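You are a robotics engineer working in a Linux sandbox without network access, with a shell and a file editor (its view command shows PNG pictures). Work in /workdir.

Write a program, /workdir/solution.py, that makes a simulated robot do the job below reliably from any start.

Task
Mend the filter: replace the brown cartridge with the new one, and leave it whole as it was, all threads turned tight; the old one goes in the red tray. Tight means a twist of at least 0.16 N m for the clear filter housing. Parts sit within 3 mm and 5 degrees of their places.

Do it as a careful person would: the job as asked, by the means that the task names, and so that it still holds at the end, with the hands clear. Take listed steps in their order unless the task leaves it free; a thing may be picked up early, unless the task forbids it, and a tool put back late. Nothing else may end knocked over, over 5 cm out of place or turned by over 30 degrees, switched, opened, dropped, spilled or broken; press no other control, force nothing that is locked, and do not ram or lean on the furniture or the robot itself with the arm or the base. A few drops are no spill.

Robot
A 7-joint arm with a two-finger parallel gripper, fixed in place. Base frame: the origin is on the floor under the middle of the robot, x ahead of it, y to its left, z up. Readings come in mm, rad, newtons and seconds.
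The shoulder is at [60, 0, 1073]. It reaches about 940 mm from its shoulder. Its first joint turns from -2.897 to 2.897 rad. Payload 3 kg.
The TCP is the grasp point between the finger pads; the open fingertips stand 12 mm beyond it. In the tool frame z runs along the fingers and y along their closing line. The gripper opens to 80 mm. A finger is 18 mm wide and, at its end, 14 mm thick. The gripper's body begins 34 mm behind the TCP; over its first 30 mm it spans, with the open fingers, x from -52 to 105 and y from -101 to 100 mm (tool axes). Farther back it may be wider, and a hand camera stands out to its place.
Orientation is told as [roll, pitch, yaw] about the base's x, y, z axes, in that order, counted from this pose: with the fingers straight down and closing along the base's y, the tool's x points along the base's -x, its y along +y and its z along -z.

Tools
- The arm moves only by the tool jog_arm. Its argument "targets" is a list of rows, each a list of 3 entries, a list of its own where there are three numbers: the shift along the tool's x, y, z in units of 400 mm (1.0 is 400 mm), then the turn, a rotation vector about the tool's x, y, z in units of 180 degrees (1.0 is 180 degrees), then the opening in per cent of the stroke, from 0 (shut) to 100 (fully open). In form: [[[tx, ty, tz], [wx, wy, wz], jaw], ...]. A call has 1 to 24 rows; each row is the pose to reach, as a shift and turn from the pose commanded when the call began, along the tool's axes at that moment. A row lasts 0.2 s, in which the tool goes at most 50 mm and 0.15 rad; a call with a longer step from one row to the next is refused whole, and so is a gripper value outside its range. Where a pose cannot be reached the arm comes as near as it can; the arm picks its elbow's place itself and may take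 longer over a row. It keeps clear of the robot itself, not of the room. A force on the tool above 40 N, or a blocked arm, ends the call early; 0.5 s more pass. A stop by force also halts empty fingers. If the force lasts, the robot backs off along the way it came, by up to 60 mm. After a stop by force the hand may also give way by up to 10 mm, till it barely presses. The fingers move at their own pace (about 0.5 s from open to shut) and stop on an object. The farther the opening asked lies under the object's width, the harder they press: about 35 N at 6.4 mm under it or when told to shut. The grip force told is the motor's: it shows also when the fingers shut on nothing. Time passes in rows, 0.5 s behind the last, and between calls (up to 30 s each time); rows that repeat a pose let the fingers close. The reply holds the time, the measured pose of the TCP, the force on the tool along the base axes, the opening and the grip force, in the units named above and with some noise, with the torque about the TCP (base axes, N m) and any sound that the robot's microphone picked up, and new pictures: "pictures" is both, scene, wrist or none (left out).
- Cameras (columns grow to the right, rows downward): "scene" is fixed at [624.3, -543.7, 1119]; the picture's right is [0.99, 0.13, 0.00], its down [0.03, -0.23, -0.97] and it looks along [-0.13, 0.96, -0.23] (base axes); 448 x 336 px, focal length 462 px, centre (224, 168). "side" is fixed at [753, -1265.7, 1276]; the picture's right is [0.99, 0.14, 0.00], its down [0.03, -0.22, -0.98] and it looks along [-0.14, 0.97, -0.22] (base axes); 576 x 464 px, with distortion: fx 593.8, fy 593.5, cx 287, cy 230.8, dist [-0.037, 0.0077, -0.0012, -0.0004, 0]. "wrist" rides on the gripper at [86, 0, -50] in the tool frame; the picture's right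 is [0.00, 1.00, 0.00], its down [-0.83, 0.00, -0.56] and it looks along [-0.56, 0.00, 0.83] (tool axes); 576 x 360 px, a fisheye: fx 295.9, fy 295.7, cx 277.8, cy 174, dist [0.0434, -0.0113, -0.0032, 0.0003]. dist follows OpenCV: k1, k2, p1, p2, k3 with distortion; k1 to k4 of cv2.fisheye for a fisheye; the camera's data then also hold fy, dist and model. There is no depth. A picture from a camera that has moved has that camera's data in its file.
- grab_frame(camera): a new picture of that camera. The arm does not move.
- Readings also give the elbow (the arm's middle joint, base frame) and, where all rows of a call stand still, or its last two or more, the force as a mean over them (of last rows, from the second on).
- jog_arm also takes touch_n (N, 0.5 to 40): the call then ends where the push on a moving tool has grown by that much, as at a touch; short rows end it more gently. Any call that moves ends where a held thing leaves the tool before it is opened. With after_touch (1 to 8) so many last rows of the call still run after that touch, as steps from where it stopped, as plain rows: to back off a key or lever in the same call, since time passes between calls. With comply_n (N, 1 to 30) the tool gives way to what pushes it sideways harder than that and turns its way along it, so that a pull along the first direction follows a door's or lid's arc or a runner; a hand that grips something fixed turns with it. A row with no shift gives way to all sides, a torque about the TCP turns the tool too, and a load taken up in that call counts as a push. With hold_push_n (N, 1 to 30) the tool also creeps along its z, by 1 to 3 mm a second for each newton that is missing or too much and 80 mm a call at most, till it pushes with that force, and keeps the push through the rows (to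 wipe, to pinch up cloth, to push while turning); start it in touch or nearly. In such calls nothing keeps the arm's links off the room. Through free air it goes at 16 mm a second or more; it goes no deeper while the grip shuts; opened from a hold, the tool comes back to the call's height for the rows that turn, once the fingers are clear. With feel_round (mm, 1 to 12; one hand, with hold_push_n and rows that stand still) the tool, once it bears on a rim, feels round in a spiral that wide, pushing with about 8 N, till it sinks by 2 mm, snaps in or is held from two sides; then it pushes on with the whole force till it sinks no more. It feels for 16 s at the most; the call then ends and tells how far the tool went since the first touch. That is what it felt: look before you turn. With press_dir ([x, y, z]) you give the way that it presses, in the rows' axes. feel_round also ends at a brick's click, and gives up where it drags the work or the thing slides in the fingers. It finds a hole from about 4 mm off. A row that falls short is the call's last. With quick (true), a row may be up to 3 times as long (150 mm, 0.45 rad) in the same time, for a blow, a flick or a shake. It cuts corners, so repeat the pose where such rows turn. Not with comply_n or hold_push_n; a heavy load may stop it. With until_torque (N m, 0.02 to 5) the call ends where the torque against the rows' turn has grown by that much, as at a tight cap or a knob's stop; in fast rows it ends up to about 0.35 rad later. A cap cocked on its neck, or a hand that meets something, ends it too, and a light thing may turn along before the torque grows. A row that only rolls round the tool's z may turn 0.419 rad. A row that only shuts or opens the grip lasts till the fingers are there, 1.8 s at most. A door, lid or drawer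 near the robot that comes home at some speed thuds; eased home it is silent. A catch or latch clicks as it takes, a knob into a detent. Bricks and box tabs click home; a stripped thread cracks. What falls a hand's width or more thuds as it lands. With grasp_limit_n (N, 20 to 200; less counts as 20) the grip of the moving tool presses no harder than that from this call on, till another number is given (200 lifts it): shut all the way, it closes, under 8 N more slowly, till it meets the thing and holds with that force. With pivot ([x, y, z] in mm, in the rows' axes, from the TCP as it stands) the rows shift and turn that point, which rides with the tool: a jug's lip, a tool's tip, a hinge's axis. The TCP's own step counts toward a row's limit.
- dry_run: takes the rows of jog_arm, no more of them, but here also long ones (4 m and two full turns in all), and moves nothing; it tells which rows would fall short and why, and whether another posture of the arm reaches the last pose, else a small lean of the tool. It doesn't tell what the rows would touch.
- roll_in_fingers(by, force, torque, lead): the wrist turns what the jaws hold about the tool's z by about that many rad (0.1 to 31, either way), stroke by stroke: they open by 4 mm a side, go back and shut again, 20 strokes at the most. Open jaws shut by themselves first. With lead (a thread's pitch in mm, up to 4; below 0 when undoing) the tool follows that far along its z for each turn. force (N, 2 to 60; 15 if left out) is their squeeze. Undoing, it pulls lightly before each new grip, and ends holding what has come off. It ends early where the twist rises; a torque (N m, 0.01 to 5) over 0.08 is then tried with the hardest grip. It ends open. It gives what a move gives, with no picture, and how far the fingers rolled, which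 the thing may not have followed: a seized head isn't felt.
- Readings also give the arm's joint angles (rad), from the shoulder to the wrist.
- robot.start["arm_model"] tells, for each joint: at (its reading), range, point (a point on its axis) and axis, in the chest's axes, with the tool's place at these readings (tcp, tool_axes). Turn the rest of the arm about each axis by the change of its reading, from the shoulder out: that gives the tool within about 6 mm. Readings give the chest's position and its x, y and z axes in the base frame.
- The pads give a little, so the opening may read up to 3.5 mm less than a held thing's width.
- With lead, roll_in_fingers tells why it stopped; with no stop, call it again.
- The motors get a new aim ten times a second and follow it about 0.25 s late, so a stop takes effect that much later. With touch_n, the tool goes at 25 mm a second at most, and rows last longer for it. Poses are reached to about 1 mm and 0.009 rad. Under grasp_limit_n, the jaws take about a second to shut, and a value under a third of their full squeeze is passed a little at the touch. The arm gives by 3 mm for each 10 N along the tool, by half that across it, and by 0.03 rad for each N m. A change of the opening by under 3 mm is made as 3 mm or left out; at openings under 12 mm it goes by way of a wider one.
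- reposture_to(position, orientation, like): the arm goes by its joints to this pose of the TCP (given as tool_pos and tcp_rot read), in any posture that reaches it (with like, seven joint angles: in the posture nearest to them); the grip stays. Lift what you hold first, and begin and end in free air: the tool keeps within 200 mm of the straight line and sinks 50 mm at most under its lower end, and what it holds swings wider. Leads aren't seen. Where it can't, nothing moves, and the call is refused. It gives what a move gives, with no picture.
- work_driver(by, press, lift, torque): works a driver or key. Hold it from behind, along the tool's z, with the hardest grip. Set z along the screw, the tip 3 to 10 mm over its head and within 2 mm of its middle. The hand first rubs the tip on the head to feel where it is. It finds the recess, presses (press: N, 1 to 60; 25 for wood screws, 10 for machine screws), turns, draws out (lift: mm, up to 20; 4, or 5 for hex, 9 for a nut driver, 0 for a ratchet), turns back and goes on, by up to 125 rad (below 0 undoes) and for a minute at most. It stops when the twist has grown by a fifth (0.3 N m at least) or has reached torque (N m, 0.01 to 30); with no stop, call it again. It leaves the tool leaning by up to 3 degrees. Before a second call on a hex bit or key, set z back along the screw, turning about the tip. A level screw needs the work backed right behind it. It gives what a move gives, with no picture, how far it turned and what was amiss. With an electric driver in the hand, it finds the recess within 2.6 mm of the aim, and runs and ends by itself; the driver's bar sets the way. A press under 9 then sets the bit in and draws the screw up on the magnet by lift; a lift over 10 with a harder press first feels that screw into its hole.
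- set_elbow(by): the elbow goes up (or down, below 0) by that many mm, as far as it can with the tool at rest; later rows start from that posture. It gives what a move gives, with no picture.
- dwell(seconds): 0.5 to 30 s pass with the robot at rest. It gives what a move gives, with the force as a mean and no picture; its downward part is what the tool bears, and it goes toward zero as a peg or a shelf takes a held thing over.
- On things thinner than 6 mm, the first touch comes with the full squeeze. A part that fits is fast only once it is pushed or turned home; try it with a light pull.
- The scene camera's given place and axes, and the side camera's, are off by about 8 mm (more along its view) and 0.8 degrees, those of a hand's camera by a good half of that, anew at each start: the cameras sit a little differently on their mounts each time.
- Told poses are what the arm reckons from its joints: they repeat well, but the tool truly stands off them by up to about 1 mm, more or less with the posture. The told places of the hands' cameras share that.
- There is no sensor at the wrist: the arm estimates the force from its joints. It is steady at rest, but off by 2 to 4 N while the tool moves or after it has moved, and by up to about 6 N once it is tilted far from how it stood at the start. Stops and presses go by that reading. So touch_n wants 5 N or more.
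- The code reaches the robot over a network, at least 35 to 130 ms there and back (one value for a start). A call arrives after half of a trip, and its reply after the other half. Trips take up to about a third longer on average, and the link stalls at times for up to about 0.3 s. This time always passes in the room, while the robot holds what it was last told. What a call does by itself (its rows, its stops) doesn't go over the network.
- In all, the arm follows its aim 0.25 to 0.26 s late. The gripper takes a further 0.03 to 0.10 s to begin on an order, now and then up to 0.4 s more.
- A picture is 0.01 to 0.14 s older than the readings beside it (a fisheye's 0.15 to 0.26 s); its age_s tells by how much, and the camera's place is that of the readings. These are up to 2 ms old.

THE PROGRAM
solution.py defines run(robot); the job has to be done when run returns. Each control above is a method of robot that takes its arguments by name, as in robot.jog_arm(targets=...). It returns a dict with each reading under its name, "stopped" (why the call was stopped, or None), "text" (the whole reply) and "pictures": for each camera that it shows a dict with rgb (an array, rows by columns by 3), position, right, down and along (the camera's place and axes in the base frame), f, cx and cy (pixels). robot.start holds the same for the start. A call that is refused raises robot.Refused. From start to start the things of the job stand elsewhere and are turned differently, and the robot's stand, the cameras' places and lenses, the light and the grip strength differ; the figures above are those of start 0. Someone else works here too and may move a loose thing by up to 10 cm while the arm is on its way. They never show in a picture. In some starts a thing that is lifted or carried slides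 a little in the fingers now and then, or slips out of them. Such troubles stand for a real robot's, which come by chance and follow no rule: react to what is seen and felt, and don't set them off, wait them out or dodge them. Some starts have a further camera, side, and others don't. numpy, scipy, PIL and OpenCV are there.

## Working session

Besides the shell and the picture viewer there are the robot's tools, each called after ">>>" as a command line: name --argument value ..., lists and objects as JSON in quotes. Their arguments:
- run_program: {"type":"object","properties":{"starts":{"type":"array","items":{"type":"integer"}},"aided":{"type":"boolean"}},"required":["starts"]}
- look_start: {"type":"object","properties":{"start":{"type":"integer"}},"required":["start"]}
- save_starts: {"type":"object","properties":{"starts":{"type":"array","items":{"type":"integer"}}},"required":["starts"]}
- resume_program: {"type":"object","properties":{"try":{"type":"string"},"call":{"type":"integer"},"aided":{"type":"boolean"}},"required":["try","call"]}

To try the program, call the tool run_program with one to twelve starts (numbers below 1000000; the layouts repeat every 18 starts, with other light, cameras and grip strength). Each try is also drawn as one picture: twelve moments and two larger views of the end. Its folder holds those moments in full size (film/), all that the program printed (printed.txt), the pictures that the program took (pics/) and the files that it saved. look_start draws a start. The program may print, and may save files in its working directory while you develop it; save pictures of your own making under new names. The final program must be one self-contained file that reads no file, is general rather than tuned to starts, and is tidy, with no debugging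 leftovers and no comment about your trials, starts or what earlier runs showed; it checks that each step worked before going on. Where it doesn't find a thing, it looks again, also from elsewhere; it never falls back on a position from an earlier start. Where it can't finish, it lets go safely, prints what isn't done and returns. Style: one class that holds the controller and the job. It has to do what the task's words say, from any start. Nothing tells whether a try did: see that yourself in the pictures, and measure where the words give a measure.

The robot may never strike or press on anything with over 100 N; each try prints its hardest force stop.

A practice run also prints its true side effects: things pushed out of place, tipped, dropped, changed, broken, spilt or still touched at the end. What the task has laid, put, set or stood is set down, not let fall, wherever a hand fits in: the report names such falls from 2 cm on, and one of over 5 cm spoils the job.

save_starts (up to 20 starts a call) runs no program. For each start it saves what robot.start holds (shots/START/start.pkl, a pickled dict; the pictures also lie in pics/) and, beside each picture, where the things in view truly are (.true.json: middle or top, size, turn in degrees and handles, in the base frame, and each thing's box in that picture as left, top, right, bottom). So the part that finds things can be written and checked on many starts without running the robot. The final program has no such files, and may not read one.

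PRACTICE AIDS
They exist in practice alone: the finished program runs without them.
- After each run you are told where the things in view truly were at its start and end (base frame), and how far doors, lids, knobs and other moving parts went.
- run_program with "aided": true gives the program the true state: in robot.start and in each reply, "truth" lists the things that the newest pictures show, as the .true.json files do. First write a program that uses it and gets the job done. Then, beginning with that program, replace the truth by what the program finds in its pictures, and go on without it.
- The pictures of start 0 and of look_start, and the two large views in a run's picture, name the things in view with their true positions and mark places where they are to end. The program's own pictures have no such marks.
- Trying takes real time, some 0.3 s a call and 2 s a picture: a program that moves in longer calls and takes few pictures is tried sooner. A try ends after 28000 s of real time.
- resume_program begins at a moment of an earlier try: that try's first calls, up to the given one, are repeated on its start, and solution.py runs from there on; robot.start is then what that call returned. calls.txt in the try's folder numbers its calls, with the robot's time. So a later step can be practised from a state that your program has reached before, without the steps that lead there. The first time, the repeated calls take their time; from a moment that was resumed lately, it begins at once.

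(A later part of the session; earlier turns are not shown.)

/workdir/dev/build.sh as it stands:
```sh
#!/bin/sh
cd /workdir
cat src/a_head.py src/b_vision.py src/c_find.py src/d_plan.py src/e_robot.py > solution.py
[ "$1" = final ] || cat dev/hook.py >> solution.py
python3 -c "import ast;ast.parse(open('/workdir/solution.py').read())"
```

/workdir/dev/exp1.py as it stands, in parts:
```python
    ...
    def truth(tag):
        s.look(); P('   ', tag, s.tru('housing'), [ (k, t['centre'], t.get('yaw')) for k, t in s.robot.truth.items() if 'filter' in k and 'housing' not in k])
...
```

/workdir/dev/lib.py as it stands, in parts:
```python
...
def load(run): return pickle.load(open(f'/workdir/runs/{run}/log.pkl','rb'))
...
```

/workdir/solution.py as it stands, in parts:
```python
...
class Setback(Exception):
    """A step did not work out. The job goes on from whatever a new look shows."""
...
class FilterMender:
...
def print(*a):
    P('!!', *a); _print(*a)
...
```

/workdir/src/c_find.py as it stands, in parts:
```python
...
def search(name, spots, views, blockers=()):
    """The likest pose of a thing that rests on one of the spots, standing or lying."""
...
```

```bash
cd /workdir && awk '/> screw_housing_on/{f=1} f' runs/054_start1054/trace.txt | sed 's/ q \[.*elb \[[^]]*\]//' | cut -c1-150 | head -90; cat dev/tz.py
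```

```text
> screw_housing_on cpu 22
> approach housing cpu 22
  #216 t363.3 n22  [468.3, 502.6, 950.5] [-0.002, 0.0, -3.014] F [-0.2, -1.8, 0.2] Tz -0.04 w 79.8  
  #217 t365.1 n6  [468.0, 502.8, 950.4] [-0.002, 0.003, -2.395] F [0.5, -2.1, 0.9] Tz -0.21 w 79.8  
  #218 t365.8 n1  [468.0, 502.9, 950.6] [-0.002, 0.004, -2.396] F [0.6, -2.2, 0.9] Tz -0.2 w 79.8  
  #219 pic 49
   note True p49 housing [468.02 503.18 838.94] [0. 0. 1.] 0.78 true [470.0, 505.0, 839.0] tilt 0 yaw -36.0
  #220 t367.0 n2  [468.4, 502.8, 935.7] [-0.002, 0.004, -2.396] F [1.0, -1.4, 1.1] Tz 0.19 w 79.8  
  #221 t369.6 n10 {'touch_n': 9} [468.1, 503.0, 895.3] [-0.002, 0.004, -2.396] F [1.7, -1.1, 1.6] Tz -0.03 w 79.8  
  #222 t370.4 n1  [468.0, 503.1, 895.4] [-0.002, 0.004, -2.396] F [1.8, -1.3, 1.5] Tz -0.02 w 79.8  
  #223 pic 50
   note True p50 housing [468.52 503.64 838.9 ] [0. 0. 1.] 0.88 true [470.0, 505.0, 839.0] tilt 0 yaw -36.0
  #224 t371.5 n2 {'touch_n': 9} [468.1, 504.1, 895.5] [0.005, 0.0, -2.396] F [2.1, -0.4, 0.6] Tz -0.04 w 79.8  
  #225 t372.5 n2  [468.3, 502.8, 895.7] [0.005, 0.0, -2.396] F [0.9, 0.0, 0.8] Tz -0.09 w 79.8  
  #226 t373.9 n3  [467.5, 503.7, 895.9] [0.0, -0.005, -2.396] F [-0.4, 2.1, 2.6] Tz -0.02 w 57.0  
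  #227 t378.9 n22 {'until_torque': 0.4} [470.1, 503.8, 894.0] [0.0, 0.0, -0.112] F [5.4, 5.4, 0.3] Tz -0.05 w 57.0  
  #228 t381.2 n12 {'touch_n': 11} [467.7, 500.8, 894.1] [-0.002, 0.004, -0.112] F [-0.3, -4.0, 1.2] Tz -0.23 w 57.0 stopped in row 9: the force on the
  #229 t383.0 n3  [467.7, 500.7, 894.1] [-0.002, 0.004, -0.112] F [0.6, -0.6, 1.1] Tz -0.25 w 79.8  
  #230 t385.8 n11  [468.5, 502.4, 894.5] [0.0, 0.0, -2.384] F [1.0, 0.9, 1.1] Tz -0.23 w 79.8  
  #231 t386.8 n2  [468.0, 505.5, 893.9] [-0.002, -0.002, -2.392] F [0.9, 0.6, 0.8] Tz -0.23 w 79.8  
  #232 t388.2 n3  [469.4, 503.7, 894.0] [0.0, 0.0, -2.396] F [5.2, -2.5, 0.1] Tz 0.04 w 57.4  
  #233 t393.0 n21 {'until_torque': 0.4} [462.9, 507.1, 893.0] [-0.003, -0.007, -0.106] F [-8.4, -0.5, 3.9] Tz -0.19 w 57.0  
  #234 t395.2 n3  [460.5, 507.0, 892.1] [-0.005, -0.009, -0.106] F [0.2, -0.7, 0.4] Tz -0.03 w 80.1  
> approach housing cpu 22
  #235 t400.2 n22  [472.7, 505.2, 933.7] [0.002, -0.009, 2.347] F [-1.1, -0.2, 1.2] Tz -0.15 w 80.1  
  #236 t404.0 n16  [469.3, 505.4, 946.1] [-0.005, 0.0, -2.391] F [1.3, -1.1, -0.5] Tz -0.07 w 80.1  
  #237 t404.8 n1  [469.3, 505.5, 946.0] [-0.005, 0.0, -2.393] F [1.3, -1.2, -0.5] Tz -0.07 w 80.1  
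  #238 pic 51
   note True p51 housing [464.08 505.13 835.33] [0. 0. 1.] 0.80 true [466.0, 507.0, 835.0] tilt 0 yaw -133.0
  #239 t405.9 n2  [464.1, 504.9, 931.7] [-0.005, 0.0, -2.393] F [0.2, -1.7, 0.8] Tz 0.0 w 80.1  
  #240 t408.3 n9 {'touch_n': 9} [463.7, 504.9, 892.4] [0.002, -0.003, -2.393] F [0.7, -1.2, 0.1] Tz 0.08 w 80.1  
  #241 t409.3 n1  [463.8, 504.9, 892.6] [0.002, -0.003, -2.393] F [0.6, -1.0, 0.2] Tz 0.07 w 80.1  
  #242 pic 52
   note True p52 housing [464.29 505.32 835.45] [0. 0. 1.] 0.87 true [466.0, 507.0, 835.0] tilt 0 yaw -133.0
  #243 t410.4 n2 {'touch_n': 9} [464.9, 505.2, 892.4] [0.002, -0.003, -2.393] F [0.6, -0.4, -0.3] Tz 0.0 w 80.1  
  #244 t411.4 n2  [469.6, 506.3, 891.0] [0.002, -0.003, -2.393] F [0.8, -1.0, -0.1] Tz -0.05 w 80.1  
  #245 t412.8 n3  [467.1, 508.1, 891.2] [0.0, 0.004, -2.389] F [-4.1, 0.7, 1.0] Tz -0.01 w 57.7  
  #246 t417.8 n22 {'until_torque': 0.4} [464.6, 508.0, 890.0] [-0.004, 0.003, -0.105] F [-11.5, -2.2, 4.0] Tz 0.05 w 57.7  
  #247 t420.0 n3  [462.6, 508.2, 889.3] [-0.002, -0.002, -0.108] F [-0.6, -1.2, 0.8] Tz -0.05 w 79.8  
  #248 t422.8 n11  [469.2, 506.5, 889.7] [0.0, 0.003, -2.381] F [-0.7, -0.8, 0.4] Tz -0.12 w 79.8  
  #249 t423.8 n2  [468.0, 507.1, 889.5] [-0.002, 0.004, -2.391] F [0.3, -0.6, 0.0] Tz -0.02 w 79.8  
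  #250 t425.2 n3  [466.3, 508.5, 889.7] [0.0, 0.004, -2.393] F [-2.2, 3.7, 0.3] Tz -0.03 w 58.1  
  #251 t430.2 n22 {'until_torque': 0.4} [464.7, 508.0, 888.0] [-0.002, 0.004, -0.103] F [-6.5, -2.1, 2.4] Tz -0.19 w 58.1  
  #252 t432.0 n3  [464.4, 508.0, 888.0] [-0.002, 0.002, -0.104] F [1.4, -1.3, 0.7] Tz -0.12 w 80.1  
  #253 t434.8 n11  [468.3, 507.2, 887.4] [0.0, -0.002, -2.388] F [0.2, 0.2, -0.2] Tz 0.16 w 80.1  
  #254 t435.8 n2  [466.4, 507.8, 887.3] [0.0, -0.002, -2.395] F [1.2, -0.8, 0.1] Tz 0.02 w 80.1  
  #255 t437.1 n3  [466.0, 507.6, 887.3] [0.0, 0.0, -2.395] F [-1.1, 1.0, 0.7] Tz 0.02 w 57.7  
  #256 t440.1 n12 {'until_torque': 0.4} [466.0, 507.5, 886.4] [0.002, 0.002, 1.833] F [-0.5, -1.2, 0.3] Tz -0.04 w 57.7  
  #257 t441.1 n2  [466.1, 507.5, 886.4] [0.002, 0.002, 1.806] F [-2.3, -1.7, 1.3] Tz 0.06 w 57.7  
  #258 t442.1 n2  [466.1, 507.6, 886.4] [0.002, 0.002, 1.775] F [-1.9, -2.6, 1.6] Tz -0.08 w 57.7  
  #259 t443.1 n2  [466.0, 507.5, 886.4] [0.002, 0.002, 1.747] F [0.7, 0.4, 1.2] Tz 0.0 w 57.7  
  #260 t444.1 n2  [466.0, 507.5, 886.4] [0.002, 0.001, 1.714] F [1.5, -0.6, 0.1] Tz -0.14 w 57.7  
  #261 t445.1 n2  [466.2, 507.6, 886.4] [0.001, 0.002, 1.69] F [-1.6, -1.6, 0.1] Tz -0.03 w 57.7  
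  #262 t446.1 n2  [466.1, 507.5, 886.3] [0.002, 0.002, 1.661] F [0.3, -0.8, 0.0] Tz 0.01 w 57.7  
  #263 t447.1 n2  [466.1, 507.5, 886.3] [0.002, 0.002, 1.623] F [0.4, -1.1, -0.5] Tz -0.09 w 57.7  
  #264 t448.1 n2  [466.1, 507.5, 886.3] [0.001, 0.002, 1.597] F [0.8, -0.1, -0.3] Tz 0.08 w 57.7  
  #265 t449.1 n2  [466.1, 507.5, 886.3] [0.002, 0.002, 1.571] F [1.3, 0.1, -0.7] Tz -0.08 w 57.7  
  #266 t450.1 n2  [466.1, 507.5, 886.3] [0.002, 0.002, 1.539] F [1.4, -0.8, 0.6] Tz -0.07 w 57.7  
  #267 t451.1 n2  [466.1, 507.5, 886.3] [0.001, 0.002, 1.506] F [-0.3, -1.4, 0.8] Tz 0.01 w 57.7  
  #268 t452.0 n2  [466.1, 507.5, 886.3] [0.002, 0.002, 1.482] F [0.4, -1.6, 1.0] Tz -0.02 w 57.7  
  #269 t453.0 n2  [466.1, 507.5, 886.2] [0.001, 0.002, 1.451] F [0.5, -1.4, 1.1] Tz 0.06 w 57.7  
  #270 t454.0 n2  [466.1, 507.5, 886.2] [0.002, 0.002, 1.419] F [1.3, -1.3, 1.0] Tz -0.01 w 57.7  
  #271 t455.0 n2  [466.1, 507.5, 886.2] [0.002, 0.002, 1.387] F [0.4, -1.9, -0.5] Tz -0.09 w 57.7  
  #272 t456.0 n2  [466.1, 507.5, 886.2] [0.002, 0.002, 1.358] F [-0.3, -1.4, 0.0] Tz -0.11 w 57.7  
  #273 t457.0 n2  [466.1, 507.5, 886.2] [0.002, 0.002, 1.332] F [-0.2, -1.9, -0.3] Tz -0.06 w 57.7  
  #274 t458.0 n2  [466.1, 507.5, 886.2] [0.002, 0.002, 1.302] F [0.4, -1.8, 0.1] Tz -0.16 w 57.7  
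  #275 t459.0 n2  [466.1, 507.5, 886.2] [0.002, 0.001, 1.272] F [0.8, -1.0, -0.2] Tz 0.01 w 57.7  
  #276 t460.0 n2  [466.1, 507.5, 886.1] [0.001, 0.001, 1.236] F [0.7, -0.5, -0.2] Tz 0.05 w 57.7  
  #277 t461.0 n2  [466.1, 507.5, 886.1] [0.002, 0.001, 1.215] F [0.4, -0.9, 0.1] Tz 0.12 w 57.7  
  #278 t462.0 n2  [466.1, 507.5, 886.1] [0.0, 0.002, 1.18] F [0.7, -1.4, 0.4] Tz 0.22 w 57.7  
  #279 t462.9 n2  [466.1, 507.5, 886.1] [0.0, 0.002, 1.149] F [0.5, -1.1, 0.9] Tz 0.03 w 57.7  
  #280 t463.9 n2  [466.1, 507.5, 886.1] [0.0, 0.001, 1.121] F [-0.1, -1.2, 0.6] Tz 0.06 w 57.7  
  #281 t464.9 n2  [466.1, 507.5, 886.1] [0.0, 0.002, 1.089] F [0.6, -1.4, -0.2] Tz 0.14 w 57.7  
  #282 t465.9 n2  [466.0, 507.5, 886.1] [0.0, 0.002, 1.063] F [0.4, 0.2, 0.2] Tz 0.2 w 57.7  
  #283 t466.9 n2  [466.0, 507.4, 886.1] [0.0, 0.0, 1.037] F [1.1, 2.0, 0.9] Tz 0.06 w 57.7  
  #284 t467.9 n2  [466.1, 507.5, 886.0] [0.0, 0.0, 1.006] F [0.1, -0.5, 0.5] Tz 0.2 w 57.7  
  #285 t469.7 n2  [466.1, 507.5, 886.0] [0.0, 0.0, 0.978] F [0.9, -1.1, -0.1] Tz 0.07 w 57.7  
  #286 t471.4 n2  [466.1, 507.5, 886.0] [0.0, 0.0, 0.944] F [0.7, -0.3, 0.4] Tz 0.17 w 57.7  
  #287 t472.4 n2  [466.1, 507.5, 886.0] [0.0, 0.0, 0.917] F [0.4, 1.2, -0.1] Tz 0.17 w 57.7  
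  #288 t473.4 n2  [466.1, 507.5, 886.0] [0.0, 0.002, 0.885] F [1.0, 0.5, -0.3] Tz 0.28 w 57.7  
  #289 t474.4 n2  [466.1, 507.5, 886.0] [0.0, 0.002, 0.855] F [0.1, 0.1, -3.0] Tz 0.13 w 57.7  
  #290 t475.4 n2  [466.0, 507.6, 886.0] [0.0, 0.002, 0.835] F [-0.5, 0.1, -3.5] Tz 0.33 w 57.7  
  #291 t476.4 n2  [467.1, 507.6, 886.0] [0.0, 0.0, 0.801] F [2.2, -1.1, 0.0] Tz 0.49 w 57.7  
  #292 t478.5 n3  [466.3, 507.1, 886.1] [0.0, 0.002, 0.784] F [0.8, 0.3, 0.8] Tz 0.04 w 79.8  
  #293 t479.7 n3  [466.4, 507.1, 931.8] [0.0, -0.002, 0.783] F [0.5, -0.9, -0.7] Tz -0.06 w 79.8  
  #294 t480.7 n2  [466.2, 507.0, 936.5] [0.0, -0.002, 0.783] F [0.6, -1.1, 0.6] Tz -0.04 w 79.8  
  #295 t482.3 n3  [466.3, 507.0, 936.4] [0.0, -0.002, 0.783] F [0.7, -1.1, 0.4] Tz -0.04 w 19.9  
  #296 t485.6 n22 {'touch_n': 6} [466.3, 507.0, 911.3] [0.0, -0.002, 0.783] F [0.3, 0.2, 1.3] Tz -0.02 w 19.9 stopped in row 13: the force on the tool
  #297 t486.7 n2  [467.1, 507.4, 936.3] [0.0, -0.002, 0.792] F [0.0, 0.0, 1.4] Tz -0.22 w 19.9  
  #298 t488.3 n3  [467.2, 507.3, 936.3] [0.0, -0.002, 0.792] F [0.2, -0.2, 1.2] Tz -0.23 w 79.8  
import re,glob,sys,numpy as np
np.set_printoptions(precision=2,suppress=True,linewidth=220)
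out=[]
for d in sorted(glob.glob('/workdir/runs/0*_start*/trace.txt')):
    run=d.split('/')[3]
    if int(run[:3])<int(sys.argv[1]): continue
    L=open(d).read().split('\n')
    idx=[i for i,l in enumerate(L) if l.startswith('> screw_housing_on')]
    if not idx: continue
    rows=[]
    for l in L[idx[-1]:]:
        if l.startswith('> review'): break
        m=re.match(r'\s+#(\d+) t([\d.]+) n(\d+) (\{.*\})?.* Tz ([-\d.]+) w ([\d.]+)',l)
        if m: rows.append((float(m.group(2)),int(m.group(3)),float(m.group(5)),float(m.group(6)),bool(m.group(4))))
    R=np.array(rows,float)
    if len(R)<30: continue
    small=np.flatnonzero((R[:,1]==2)&(R[:,3]<62)&(R[:,3]>50)&(R[:,4]==0))
    if len(small)<5: continue
    op=(R[:,3]>70)
    before=R[:small[0]][op[:small[0]],2]; after=R[small[-1]+1:,2]
    yaws=[float(m.group(1)) for l in L if 'note True' in l and ' foot ' in l for m in [re.search(r'yaw ([-\d.]+)',l)] if m]
    T=R[small,2]
    print('%-13s L%2d t%4.0f'%(run,int(run.split('start')[1])%18,R[-1,0]),'open %5.2f±%.2f last4 %5.2f after %5.2f first6 %5.2f'%(before.mean(),before.std(),before[-4:].mean(),after.mean(),T[:6].mean()),'n%3d'%len(T),'dyaw %4.0f'%(yaws[-1]-yaws[0] if yaws else 99),T[-10:])
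```

```bash
cd /workdir && python3 -c "
import json
T=json.load(open('dev/truth.json'))
for k in sorted(T,key=int): print(k,T[k]['clear filter housing']['centre'],T[k]['clear filter housing']['yaw'])
"; dev/build.sh && cat >> solution.py <<'EOF'

_first = FilterMender.first_views
def _forced(self):
    if not hasattr(self, 'once'):
        self.once = True
        raise Setback("forced")
    return _first(self)
FilterMender.first_views = _forced
EOF
```

```text
0 [541.0, 364.0, 830.0] -45.0
1 [682.0, 435.0, 830.0] -45.0
2 [576.0, 470.0, 830.0] -45.0
3 [612.0, 435.0, 830.0] -45.0
4 [470.0, 435.0, 830.0] -45.0
5 [541.0, 435.0, 830.0] -45.0
6 [470.0, 506.0, 830.0] -45.0
7 [470.0, 435.0, 830.0] -45.0
8 [612.0, 506.0, 830.0] -45.0
9 [506.0, 470.0, 830.0] -45.0
10 [470.0, 506.0, 830.0] -45.0
11 [506.0, 541.0, 830.0] -45.0
12 [576.0, 541.0, 830.0] -45.0
13 [647.0, 470.0, 830.0] -45.0
14 [690.0, -75.0, 830.0] -90.0
15 [541.0, 364.0, 830.0] -45.0
16 [506.0, 400.0, 830.0] -45.0
17 [612.0, 506.0, 830.0] -45.0
```

>>> run_program --starts '[1054,25,238,1001]' --aided true

```text
start 1054: the program ran to its end; ended at 455 s after 263 calls; force stops 0; side effects: none; picture: runs/055_start1054/film.png
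truly, at the start (base frame, mm): new cartridge middle [289.0, 578.0, 789.0], turned -26.0 degrees; clear filter housing middle [470.0, 506.0, 830.0], turned -45.0 degrees; brown cartridge middle [470.0, 506.0, 823.0], turned -45.0 degrees; red tray top [615.0, 368.0, 742.0], turned -45.0 degrees; red tray middle [615.0, 368.0, 753.0], turned -45.0 degrees; filter foot middle [482.0, 500.0, 771.0], turned -45.0 degrees
truly, at the end (base frame, mm): new cartridge middle [469.0, 504.0, 823.0], turned -45.0 degrees; clear filter housing middle [469.0, 504.0, 830.0], turned -55.0 degrees; brown cartridge middle [615.0, 367.0, 793.0], turned -48.0 degrees; red tray top [616.0, 368.0, 742.0], turned -45.0 degrees; filter foot middle [479.0, 496.0, 771.0], turned -58.0 degrees; blue filter mat middle [474.0, 509.0, 734.0], turned -45.0 degrees
Setback: forced.
The filter is mended.
END t=455 calls=263 pics=37 cpu=21

start 25: the program ran to its end; ended at 492 s after 281 calls; force stops 0; side effects: none; picture: runs/055_start25/film.png
truly, at the start (base frame, mm): new cartridge middle [284.0, 556.0, 789.0], turned 140.0 degrees; clear filter housing middle [470.0, 435.0, 830.0], turned -45.0 degrees; brown cartridge middle [470.0, 435.0, 823.0], turned -45.0 degrees; red tray top [615.0, 297.0, 742.0], turned -45.0 degrees
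truly, at the end (base frame, mm): new cartridge middle [470.0, 436.0, 823.0], turned 159.0 degrees; clear filter housing middle [470.0, 436.0, 830.0], turned 164.0 degrees; brown cartridge middle [615.0, 299.0, 793.0], turned -48.0 degrees; red tray top [615.0, 297.0, 742.0], turned -45.0 degrees; filter foot middle [482.0, 430.0, 771.0], turned -48.0 degrees; blue filter mat middle [474.0, 439.0, 734.0], turned -45.0 degrees
truly, parts that move: pizza box lid flap turns from 90 (shut) to 0 (open) degrees: 0 at the start, 0 to 0 on the way, 0 at the end
Setback: forced.
Setback: the housing slipped out of the fingers.
The filter is mended.
END t=492 calls=281 pics=44 cpu=29

start 238: the program ran to its end; ended at 337 s after 243 calls; force stops 0; side effects: none; picture: runs/055_start238/film.png
truly, at the start (base frame, mm): new cartridge middle [383.0, 599.0, 789.0], turned 90.0 degrees; clear filter housing middle [470.0, 435.0, 830.0], turned -45.0 degrees; brown cartridge middle [470.0, 435.0, 823.0], turned -45.0 degrees; red tray top [615.0, 297.0, 742.0], turned -45.0 degrees
truly, at the end (base frame, mm): new cartridge middle [383.0, 599.0, 789.0], turned 90.0 degrees; clear filter housing middle [470.0, 435.0, 830.0], turned -45.0 degrees; brown cartridge middle [470.0, 435.0, 823.0], turned -45.0 degrees; red tray top [615.0, 297.0, 742.0], turned -45.0 degrees
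Setback: forced.
Setback: the housing's top is not where it was seen.
Setback: the mat is not to be seen.
Setback: the mat is not to be seen.
Setback: the mat is not to be seen.
Setback: the mat is not to be seen.
Setback: the mat is not to be seen.
Setback: the mat is not to be seen.
Setback: the mat is not to be seen.
Not done: put the brown cartridge in the tray; fit the new cartridge; screw the housing on tight.
END t=337 calls=243 pics=83 cpu=22

start 1001: the program ran to its end; ended at 401 s after 237 calls; force stops 0; side effects: none; picture: runs/055_start1001/film.png
truly, at the start (base frame, mm): new cartridge middle [421.0, 614.0, 789.0], turned -158.0 degrees; clear filter housing middle [506.0, 541.0, 830.0], turned -45.0 degrees; brown cartridge middle [506.0, 541.0, 823.0], turned -45.0 degrees; red tray top [651.0, 403.0, 742.0], turned -45.0 degrees; red tray middle [651.0, 403.0, 753.0], turned -45.0 degrees; filter foot middle [518.0, 535.0, 771.0], turned -45.0 degrees; blue filter mat middle [509.0, 544.0, 734.0], turned -45.0 degrees
truly, at the end (base frame, mm): new cartridge middle [505.0, 540.0, 823.0], turned -168.0 degrees; clear filter housing middle [505.0, 539.0, 830.0], turned -52.0 degrees; brown cartridge middle [650.0, 401.0, 793.0], turned -47.0 degrees; red tray top [650.0, 402.0, 742.0], turned -45.0 degrees; filter foot middle [517.0, 533.0, 771.0], turned -45.0 degrees; blue filter mat middle [509.0, 544.0, 734.0], turned -45.0 degrees
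Setback: forced.
The filter is mended.
END t=401 calls=237 pics=35 cpu=18
```

```bash
cd /workdir && awk '/> screw_housing_on/{f=1} f' runs/055_start1054/trace.txt | sed 's/ q \[.*elb \[[^]]*\]//' | cut -c1-130 | head -82; grep "note\|mount\|top" runs/055_start1054/trace.txt | cut -c1-150 | head -20;  sed 's/ q \[.*elb \[[^]]*\]//' runs/055_start238/trace.txt | cut -c1-130 | sed -n 28,52p
```

```text
> screw_housing_on cpu 20
> approach housing cpu 20
  #169 t309.1 n22  [467.4, 502.5, 950.5] [0.0, 0.007, -2.646] F [1.2, -0.3, 0.0] Tz 0.02 w 79.8  
  #170 t310.9 n6  [467.6, 502.8, 950.6] [0.0, 0.002, -2.395] F [1.5, -1.5, 0.7] Tz -0.18 w 79.8  
  #171 t311.7 n1  [467.3, 502.9, 950.5] [-0.002, 0.002, -2.395] F [1.6, -1.5, 0.7] Tz -0.18 w 79.8  
  #172 pic 30
   note True p30 housing [467.73 503.66 838.77] [0. 0. 1.] 0.80 true [469.0, 505.0, 839.0] tilt 0 yaw -41.0
  #173 t312.9 n2  [466.9, 504.1, 935.7] [-0.002, 0.002, -2.395] F [0.3, -0.6, 0.2] Tz 0.04 w 79.8  
  #174 t315.5 n10 {'touch_n': 9} [467.6, 503.8, 894.9] [-0.002, 0.002, -2.395] F [0.9, -1.2, 0.3] Tz 0.19 w 79.8  
  #175 t316.3 n1  [467.6, 503.7, 895.0] [0.0, 0.002, -2.395] F [1.1, -1.2, 0.2] Tz 0.19 w 79.8  
  #176 pic 31
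   note True p31 housing [467.78 503.8  838.8 ] [0. 0. 1.] 0.88 true [469.0, 505.0, 839.0] tilt 0 yaw -41.0
  #177 t317.4 n2 {'touch_n': 9} [467.6, 503.8, 895.0] [0.007, -0.003, -2.395] F [0.8, -1.2, 2.1] Tz -0.15 w 79.8  
  #178 t318.4 n2  [467.0, 502.7, 894.8] [0.002, 0.0, -2.389] F [0.5, -0.8, 1.2] Tz -0.01 w 79.8  
  #179 t320.0 n3  [466.4, 503.6, 895.2] [0.002, 0.0, -2.388] F [-1.8, -2.3, 0.5] Tz 0.04 w 57.4  
  #180 t325.0 n22 {'until_torque': 0.4} [470.8, 502.9, 893.5] [0.002, 0.002, -0.104] F [8.9, 2.0, 0.0] Tz -0.16 w 57.4  
  #181 t327.3 n12 {'touch_n': 11} [468.6, 498.9, 893.2] [-0.002, 0.007, -0.108] F [0.5, -4.3, -0.1] Tz -0.07 w 57.4 stopped in row
  #182 t328.7 n3  [468.0, 500.0, 894.4] [-0.01, 0.004, -0.108] F [0.8, -1.2, 0.2] Tz 0.0 w 79.4  
  #183 t331.5 n11  [467.5, 500.5, 894.3] [0.007, -0.004, -2.382] F [0.3, -0.4, 0.8] Tz 0.08 w 79.4  
  #184 t332.5 n2  [466.3, 503.9, 893.5] [0.007, -0.004, -2.4] F [-0.2, -1.4, 0.5] Tz -0.02 w 79.4  
  #185 t333.9 n3  [468.8, 501.8, 893.3] [0.0, 0.002, -2.4] F [2.3, -6.2, 0.7] Tz 0.01 w 57.7  
  #186 t338.9 n22 {'until_torque': 0.4} [462.6, 504.2, 892.2] [-0.007, -0.007, -0.109] F [-10.5, -1.8, 4.2] Tz -0.1 w 57.7  
  #187 t341.2 n3  [460.9, 503.8, 891.2] [-0.003, -0.012, -0.11] F [0.0, -0.7, 0.8] Tz -0.09 w 79.8  
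> approach housing cpu 20
  #188 t346.2 n22  [470.8, 503.4, 933.8] [0.003, -0.009, 2.341] F [-0.2, -1.1, 0.5] Tz -0.24 w 79.8  
  #189 t350.0 n16  [469.7, 503.1, 946.0] [-0.002, 0.0, -2.397] F [-0.2, -0.3, -0.5] Tz 0.07 w 79.8  
  #190 t350.8 n1  [469.7, 503.2, 946.2] [-0.002, 0.0, -2.397] F [-0.3, -0.3, -0.7] Tz 0.08 w 79.8  
  #191 pic 32
   note True p32 housing [463.57 501.66 835.22] [0. 0. 1.] 0.80 true [465.0, 503.0, 835.0] tilt 0 yaw -138.0
  #192 t351.9 n2  [463.6, 501.9, 931.6] [-0.002, 0.0, -2.397] F [2.0, -0.7, -0.6] Tz -0.05 w 79.8  
  #193 t354.3 n9 {'touch_n': 9} [463.9, 502.3, 891.6] [-0.002, 0.0, -2.397] F [-0.8, -1.4, -0.2] Tz -0.1 w 79.8  
  #194 t355.1 n1  [463.9, 502.3, 891.8] [-0.002, 0.0, -2.397] F [-0.9, -1.4, -0.2] Tz -0.1 w 79.8  
  #195 pic 33
   note True p33 housing [463.93 502.04 835.26] [0. 0. 1.] 0.88 true [465.0, 503.0, 835.0] tilt 0 yaw -138.0
  #196 t356.3 n2 {'touch_n': 9} [463.9, 502.3, 891.7] [-0.002, 0.0, -2.397] F [-0.8, -1.3, -0.1] Tz -0.1 w 79.8  
  #197 t357.3 n2  [468.4, 503.2, 891.6] [-0.002, 0.0, -2.387] F [0.5, -0.2, 0.6] Tz -0.06 w 79.8  
  #198 t359.1 n3  [466.9, 505.2, 891.9] [-0.002, 0.0, -2.389] F [-5.5, 1.6, 0.5] Tz -0.15 w 58.1  
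  #199 t365.2 n22 {'until_torque': 0.4} [463.9, 504.6, 890.4] [-0.005, 0.002, -0.108] F [-9.8, -1.8, 2.4] Tz -0.18 w 58.1  
  #200 t367.5 n3  [462.7, 504.4, 890.0] [-0.004, -0.003, -0.111] F [-0.3, -0.9, 0.1] Tz -0.11 w 80.1  
  #201 t370.2 n11  [469.0, 502.8, 889.4] [-0.002, -0.003, -2.386] F [1.3, -0.5, -0.1] Tz 0.02 w 80.1  
  #202 t371.2 n2  [467.2, 504.4, 889.7] [0.003, 0.003, -2.393] F [1.1, -0.4, -0.8] Tz -0.05 w 80.1  
  #203 t372.6 n3  [466.7, 505.0, 889.9] [0.002, 0.003, -2.391] F [0.8, 2.3, -0.9] Tz -0.2 w 57.7  
  #204 t380.4 n22 {'until_torque': 0.4} [464.5, 504.6, 887.9] [-0.002, 0.002, -0.115] F [-7.4, -1.5, 1.8] Tz 0.1 w 57.7  
  #205 t382.2 n3  [464.4, 504.5, 887.9] [-0.002, 0.002, -0.115] F [-0.1, -0.3, 0.5] Tz -0.01 w 79.4  
  #206 t385.0 n11  [466.9, 505.1, 887.5] [0.005, 0.002, -2.38] F [0.6, 0.2, 0.9] Tz -0.19 w 79.4  
  #207 t386.0 n2  [467.5, 503.9, 887.1] [0.003, 0.0, -2.389] F [1.0, -0.1, 0.5] Tz -0.13 w 79.4  
  #208 t387.4 n3  [466.1, 504.4, 887.1] [-0.002, 0.005, -2.393] F [-2.1, 1.2, 0.7] Tz -0.23 w 57.0  
  #209 t392.0 n12 {'until_torque': 0.4} [466.5, 504.0, 886.3] [0.002, 0.005, 1.838] F [-3.6, -1.1, 1.0] Tz -0.11 w 57.0  
  #210 t393.0 n2  [466.5, 504.0, 886.3] [0.002, 0.004, 1.812] F [-3.3, -1.5, 1.2] Tz 0.05 w 57.0  
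  #211 t394.0 n2  [466.6, 504.0, 886.3] [0.002, 0.003, 1.784] F [-3.9, -1.7, 0.3] Tz -0.14 w 57.0  
  #212 t394.9 n2  [466.6, 504.0, 886.3] [0.002, 0.002, 1.75] F [-3.9, -2.0, 0.8] Tz 0.08 w 57.0  
  #213 t395.9 n2  [466.7, 504.1, 886.3] [0.002, 0.004, 1.723] F [-5.0, -2.9, 0.4] Tz 0.0 w 57.0  
  #214 t396.9 n2  [466.7, 504.1, 886.2] [0.002, 0.003, 1.695] F [-4.3, -2.5, 1.7] Tz -0.05 w 57.0  
  #215 t397.9 n2  [466.7, 504.1, 886.2] [0.002, 0.003, 1.66] F [-3.9, -3.6, 1.9] Tz -0.17 w 57.0  
  #216 t398.9 n2  [466.8, 504.2, 886.2] [0.002, 0.004, 1.634] F [-3.7, -2.4, 1.0] Tz -0.07 w 57.0  
  #217 t399.9 n2  [466.8, 504.1, 886.2] [0.0, 0.003, 1.602] F [-0.9, -0.2, 0.1] Tz -0.18 w 57.0  
  #218 t400.9 n2  [466.8, 504.2, 886.2] [0.0, 0.003, 1.576] F [-2.7, -1.8, 0.6] Tz -0.15 w 57.0  
  #219 t401.9 n2  [466.9, 504.2, 886.2] [0.0, 0.003, 1.537] F [-2.7, -2.4, 1.5] Tz -0.01 w 57.0  
  #220 t402.9 n2  [466.8, 504.2, 886.2] [0.0, 0.004, 1.512] F [-0.7, -2.2, 1.1] Tz -0.11 w 57.0  
  #221 t403.9 n2  [466.8, 504.2, 886.2] [0.0, 0.004, 1.485] F [0.4, -1.4, 1.0] Tz 0.09 w 57.0  
  #222 t404.9 n2  [466.8, 504.2, 886.1] [0.0, 0.003, 1.449] F [0.2, -1.3, 0.3] Tz 0.01 w 57.0  
  #223 t405.9 n2  [466.9, 504.2, 886.1] [0.0, 0.004, 1.423] F [-2.0, -3.3, 1.0] Tz 0.0 w 57.0  
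  #224 t406.9 n2  [466.8, 504.2, 886.1] [0.0, 0.004, 1.395] F [0.5, -2.2, -0.3] Tz -0.06 w 57.0  
  #225 t407.9 n2  [466.8, 504.2, 886.1] [0.0, 0.004, 1.361] F [0.8, -1.1, 0.5] Tz -0.09 w 57.0  
  #226 t408.8 n2  [466.8, 504.2, 886.1] [0.0, 0.003, 1.337] F [0.0, -1.5, 0.5] Tz -0.24 w 57.0  
  #227 t409.8 n2  [466.8, 504.2, 886.1] [0.0, 0.003, 1.306] F [0.5, -1.7, 0.2] Tz -0.11 w 57.0  
  #228 t410.8 n2  [466.8, 504.2, 886.1] [0.0, 0.004, 1.276] F [0.1, -1.7, 0.4] Tz 0.01 w 57.0  
  #229 t411.8 n2  [466.8, 504.2, 886.0] [0.0, 0.004, 1.243] F [0.9, -1.0, 1.1] Tz -0.07 w 57.0  
  #230 t413.5 n2  [466.8, 504.2, 886.0] [0.0, 0.004, 1.213] F [0.1, -1.6, 0.4] Tz 0.06 w 57.0  
  #231 t415.3 n2  [466.8, 504.2, 886.0] [0.0, 0.004, 1.187] F [-0.4, -1.7, 0.4] Tz 0.08 w 57.0  
  #232 t416.3 n2  [466.8, 504.2, 886.0] [0.0, 0.004, 1.155] F [0.1, -0.9, -3.4] Tz 0.05 w 57.0  
  #233 t417.3 n2  [466.9, 504.3, 886.0] [0.0, 0.003, 1.126] F [-2.4, -2.5, -2.4] Tz 0.13 w 57.0  
  #234 t418.3 n2  [466.9, 504.2, 886.0] [0.0, 0.004, 1.096] F [0.0, -1.2, -1.9] Tz 0.08 w 57.0  
  #235 t419.2 n2  [466.9, 504.3, 886.0] [0.0, 0.004, 1.066] F [0.6, -0.4, -2.7] Tz 0.07 w 57.0  
  #236 t420.2 n2  [466.8, 504.3, 886.0] [0.0, 0.004, 1.039] F [0.3, -0.9, -4.1] Tz 0.06 w 57.0  
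  #237 t421.2 n2  [466.8, 504.3, 886.0] [0.0, 0.004, 1.012] F [0.6, -1.1, -2.7] Tz 0.19 w 57.0  
  #238 t422.2 n2  [466.8, 504.3, 886.0] [0.0, 0.004, 0.981] F [-0.5, -0.8, -2.7] Tz 0.21 w 57.0  
  #239 t423.2 n2  [466.8, 504.3, 886.0] [0.0, 0.003, 0.953] F [-1.1, -1.0, -2.3] Tz 0.16 w 57.0  
  #240 t424.2 n2  [466.8, 504.3, 886.0] [0.0, 0.004, 0.923] F [0.0, -0.5, -3.4] Tz 0.2 w 57.0  
  #241 t425.2 n2  [466.8, 504.3, 886.0] [0.0, 0.004, 0.89] F [0.1, -0.1, -2.2] Tz 0.16 w 57.0  
  #242 t426.2 n2  [466.8, 504.3, 885.9] [0.0, 0.004, 0.864] F [0.7, -1.0, -1.5] Tz 0.29 w 57.0  
  #243 t427.2 n2  [466.8, 504.5, 885.9] [0.0, 0.005, 0.835] F [0.5, -1.0, -1.7] Tz 0.3 w 57.0  
   note True p9 leaflet [619.81 788.25 837.6 ] [ 0.73 -0.68  0.  ] 0.81 
  #40 t59.1 n21 {'touch_n': 6} [468.5, 504.3, 911.4] [0.002, 0.003, 1.586] F [0.6, -0.9, 0.5] Tz 0.09 w 19.6 q [ 0.45  0.55  0.49  1.8  -0.33  0.88 -0
   top 899.4 seen 905.3864743904159
   note True p12 leaflet [603.6  775.31 862.94] [ 0.73 -0.69  0.  ] 0.97 true [601.0, 777.0, 863.0] tilt 0 yaw -43.0
   note True p12 tray [613.32 365.65 768.43] [0.7  0.71 0.  ] 1.00 true [615.0, 368.0, 753.0] tilt 0 yaw -45.0
   note True p12 new cartridge [285.14 578.01 789.71] [0. 0. 1.] 0.62 true [289.0, 578.0, 789.0] tilt 0 yaw -26.0
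   mount [  3.18   0.13 -11.37] [ 0.23 -0.11 -0.32] foot [468.39 503.94 738.4 ] true [470.0, 506.0, 830.0] tilt 0 yaw -45.0
   note True p13 new cartridge [287.2  576.5  789.86] [0. 0. 1.] 0.64 true [289.0, 578.0, 789.0] tilt 0 yaw -26.0
   note True p14 housing [468.63 503.96 829.82] [0. 0. 1.] 0.88 true [470.0, 506.0, 830.0] tilt 0 yaw -45.0
   note True p15 housing [468.72 504.01 829.89] [0. 0. 1.] 0.95 true [470.0, 506.0, 830.0] tilt 0 yaw -45.0
  #56 t90.5 n12 {'touch_n': 11} [468.6, 505.5, 886.8] [0.003, -0.004, -0.111] F [1.3, 1.7, 1.2] Tz 0.1 w 57.4 q [ 0.66  0.54  0.25  1.82 -0.18  0.8   
  #57 t91.5 n22 {'until_torque': 0.4} [468.7, 505.5, 886.8] [0.003, -0.002, -0.028] F [0.1, 1.6, -0.5] Tz 0.08 w 57.4 q [ 0.65  0.55  0.27  1.82 -0.19
  #58 t93.1 n12 {'touch_n': 11} [468.7, 505.5, 886.8] [0.003, -0.002, -0.028] F [0.3, 0.3, -0.4] Tz 0.05 w 57.4 q [ 0.65  0.55  0.27  1.82 -0.19  0.8 
  #63 t100.6 n22 {'until_torque': 0.4} [468.4, 505.5, 887.1] [0.004, -0.002, -0.032] F [-1.3, 0.2, 0.4] Tz 0.07 w 56.7 q [ 0.65  0.54  0.26  1.82 -0.1
  #64 t102.3 n12 {'touch_n': 11} [468.4, 505.5, 887.1] [0.004, -0.002, -0.032] F [-1.0, -0.6, 0.0] Tz 0.04 w 56.7 q [ 0.65  0.54  0.26  1.82 -0.19  0.
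  #70 t117.5 n12 {'touch_n': 11} [469.0, 505.5, 888.8] [0.0, 0.0, -2.395] F [-0.2, -1.1, -1.1] Tz -0.33 w 57.4 q [ 0.1   0.79  0.93  1.77 -0.75  0.98 
  #76 t133.7 n12 {'touch_n': 11} [468.9, 505.8, 890.1] [0.002, -0.003, -2.384] F [2.2, 2.5, -1.9] Tz -0.01 w 57.7 q [ 0.11  0.78  0.91  1.77 -0.73  0.
  #82 t149.4 n12 {'touch_n': 11} [468.4, 505.4, 892.3] [0.003, -0.002, -2.393] F [-1.3, -0.5, -1.8] Tz -0.24 w 57.7 q [ 0.12  0.76  0.9   1.78 -0.72  
  #88 t165.2 n12 {'touch_n': 11} [468.9, 505.7, 894.2] [0.004, 0.0, -2.389] F [0.7, 1.3, -0.3] Tz -0.2 w 57.7 q [ 0.12  0.75  0.89  1.78 -0.71  0.97 -
  #102 t197.6 n22 {'touch_n': 6} [384.0, 657.9, 864.4] [0.002, 0.002, 2.864] F [-0.2, -0.2, 0.1] Tz -0.06 w 57.0 q [ 0.66  0.94  0.64  1.36 -0.6   1.0
  #25 pic 8
  #26 t31.1 n8  [611.5, -336.2, 1245.1] [0.002, 0.068, 0.414] F [0.8, -0.3, 0.3] Tz 0.09 w 80.1  
  #27 t31.9 n1  [611.5, -336.2, 1245.1] [0.002, 0.068, 0.415] F [1.1, -0.2, 0.3] Tz 0.09 w 80.1  
  #28 pic 9
> locate leaflet cpu 3
   note True p9 leaflet [ 973.82 -647.74  991.64] [0.71 0.71 0.  ] 0.61 
  #29 t39.1 n22  [717.3, -394.3, 1082.9] [0.002, 0.014, -1.436] F [0.4, 0.1, -1.3] Tz 0.06 w 80.1  
  #30 t40.6 n5  [718.5, -395.9, 1082.5] [0.0, 0.0, -1.941] F [0.4, -0.2, -0.5] Tz 0.1 w 80.1  
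  #31 t41.5 n1  [718.6, -395.9, 1082.6] [0.0, -0.001, -1.939] F [0.2, -0.6, -0.6] Tz 0.12 w 80.1  
  #32 pic 10
  #33 t46.5 n22  [718.0, -396.0, 1082.7] [-0.002, -0.005, 0.864] F [0.7, 0.3, 0.0] Tz -0.01 w 80.1  
  #34 t50.1 n15  [718.5, -396.0, 1082.5] [0.002, 0.0, 2.258] F [0.5, -0.7, -0.3] Tz 0.04 w 80.1  
  #35 t50.9 n1  [718.5, -395.8, 1082.4] [0.002, 0.0, 2.257] F [0.4, -0.8, -0.4] Tz 0.03 w 80.1  
  #36 pic 11
  #37 t55.8 n21  [719.3, -395.7, 1082.7] [0.0, 0.0, 0.161] F [0.4, -0.2, 0.3] Tz 0.11 w 80.1  
  #38 t56.6 n1  [719.3, -395.7, 1082.7] [0.0, 0.0, 0.161] F [0.4, -0.2, 0.6] Tz 0.1 w 80.1  
  #39 pic 12
  #40 t60.4 n13  [725.9, -398.4, 1054.9] [0.0, 0.0, 0.161] F [1.5, -1.1, 0.3] Tz 0.15 w 80.1  
  #41 t61.9 n3  [726.0, -398.4, 1055.0] [0.0, 0.0, 0.161] F [1.5, -1.0, 0.2] Tz 0.17 w 19.5  
  #42 t66.9 n22 {'touch_n': 6} [728.1, -399.2, 1048.7] [0.0, 0.0, 0.161] F [-0.3, -0.8, 0.8] Tz 0.09 w 19.5  
  #43 t71.9 n22 {'touch_n': 6} [728.9, -400.2, 1041.8] [0.0, 0.0, 0.161] F [-0.1, -0.6, -1.0] Tz 0.05 w 19.5  
  #44 t76.9 n22 {'touch_n': 6} [730.7, -401.0, 1036.2] [0.0, 0.0, 0.161] F [1.6, -0.2, -1.2] Tz 0.01 w 19.5  
  #45 t81.9 n22 {'touch_n': 6} [732.1, -401.9, 1028.9] [0.0, 0.0, 0.161] F [1.6, -1.5, 0.5] Tz 0.06 w 19.5  
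  #46 t86.8 n22 {'touch_n': 6} [733.4, -403.3, 1022.9] [0.0, 0.0, 0.161] F [1.3, 0.2, 0.5] Tz 0.18 w 19.5  
  #47 t91.8 n22 {'touch_n': 6} [734.9, -403.3, 1016.3] [0.0, 0.0, 0.161] F [1.1, -0.4, 0.8] Tz 0.22 w 19.5  
```

```bash
cd /workdir/dev && python3 tz.py 26 | awk '{for(i=1;i<=NF;i++) if($i=="dyaw") print $(i+1)}' | sort -n | uniq -c
```

```text
      1 -13
      2 -11
      1 -8
      2 -4
      4 -3
      6 -2
     33 -1
     36 0
      1 2
      1 9
      1 164
```

```bash
cd /workdir/dev && cat > side.py <<'EOF'
import re,glob,sys,numpy as np
np.set_printoptions(precision=1,suppress=True,linewidth=220)
out=[]
for d in sorted(glob.glob('/workdir/runs/0*_start*/trace.txt')):
    run=d.split('/')[3]
    if int(run[:3])<int(sys.argv[1]): continue
    L=open(d).read().split('\n'); ph=None; F={'off':[],'on':[]}; t0=0
    for l in L:
        if l.startswith('> take_housing_off'): ph='off'
        elif l.startswith('> screw_housing_on'): ph='on'
        m=re.match(r"\s+#\d+ t([\d.]+) n(\d+).* F \[([-\d.]+), ([-\d.]+),",l)
        if m:
            if 'until_torque' in l and 'stopped' not in l and ph: F[ph].append(np.hypot(float(m.group(3)),float(m.group(4))))
    yaws=[float(m.group(1)) for l in L if 'note ' in l and ' foot ' in l for m in [re.search(r'yaw ([-\d.]+)',l)] if m]
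    if len(F['on'])>=4 and len(F['off'])>=4 and yaws:
        y0=-90 if int(run.split('start')[1])%18==14 else -45
        out.append((max(F['on']),run,np.array(F['off']),np.array(F['on']),yaws[0]-y0,yaws[-1]-y0))
for o in sorted(out,key=lambda o:-abs(o[5]))[:12]: print(*o[1:])
print(len(out))
for k,n in ((2,'off'),(3,'on')):
    X=np.array([o[k][:4] for o in out]); print(n,np.percentile(X,[50,90,100],axis=0))
EOF
python3 side.py 26
```

```text
055_start1054 [1.3 3.8 0.9 1.3 0.5] [ 9.1 10.7 10.   7.6  3.8] 0.0 -13.0
054_start1054 [3.2 0.2 3.2 3.6 1. ] [ 7.6  8.4 11.7  6.8  1.3] 1.0 -10.0
045_start222 [4.6 5.  3.5 4.3 1.9] [3.3 9.9 6.2 5.1 2.4] 0.0 -3.0
046_start239 [4.8 6.5 4.1 3.6 0.9] [2.5 0.7 0.8 1.9 2.2] -2.0 -3.0
046_start241 [3.9 4.  5.5 1.8 2.3] [2.  8.9 5.4 2.4 3.9] -1.0 -3.0
046_start247 [4.6 3.4 1.  1.8 0.6] [ 2.6 10.5  6.1  6.6  1.3] 0.0 -3.0
055_start25 [3.4 2.8 3.7 2.5 1.4] [4.6 4.9 4.3 3.  2.7] 0.0 -3.0
046_start240 [3.3 4.6 1.6 1.  0.5] [6.9 4.5 2.3 0.6 1. ] 0.0 2.0
046_start244 [3.3 3.4 2.8 1.1 0.8] [2.8 3.6 3.7 2.6 1.7] 0.0 -2.0
045_start220 [3.1 3.9 2.8 0.9 7.9] [2.  2.4 1.4 0.3 4.3] 0.0 -1.0
045_start234 [3.4 2.9 4.2 1.5 1.4] [3.2 1.9 1.  0.2 1. ] 0.0 -1.0
045_start235 [4.1 1.3 0.8 0.8 1. ] [1.  1.6 0.4 0.8 0.8] 0.0 -1.0
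30
off [[3.9 3.2 2.8 1.7]
 [4.9 6.2 4.2 4. ]
 [6.6 6.5 5.5 5.3]]
on [[ 3.5  3.5  2.2  1.7]
 [ 7.   9.   6.1  5.3]
 [ 9.1 10.7 11.7  7.6]]
```

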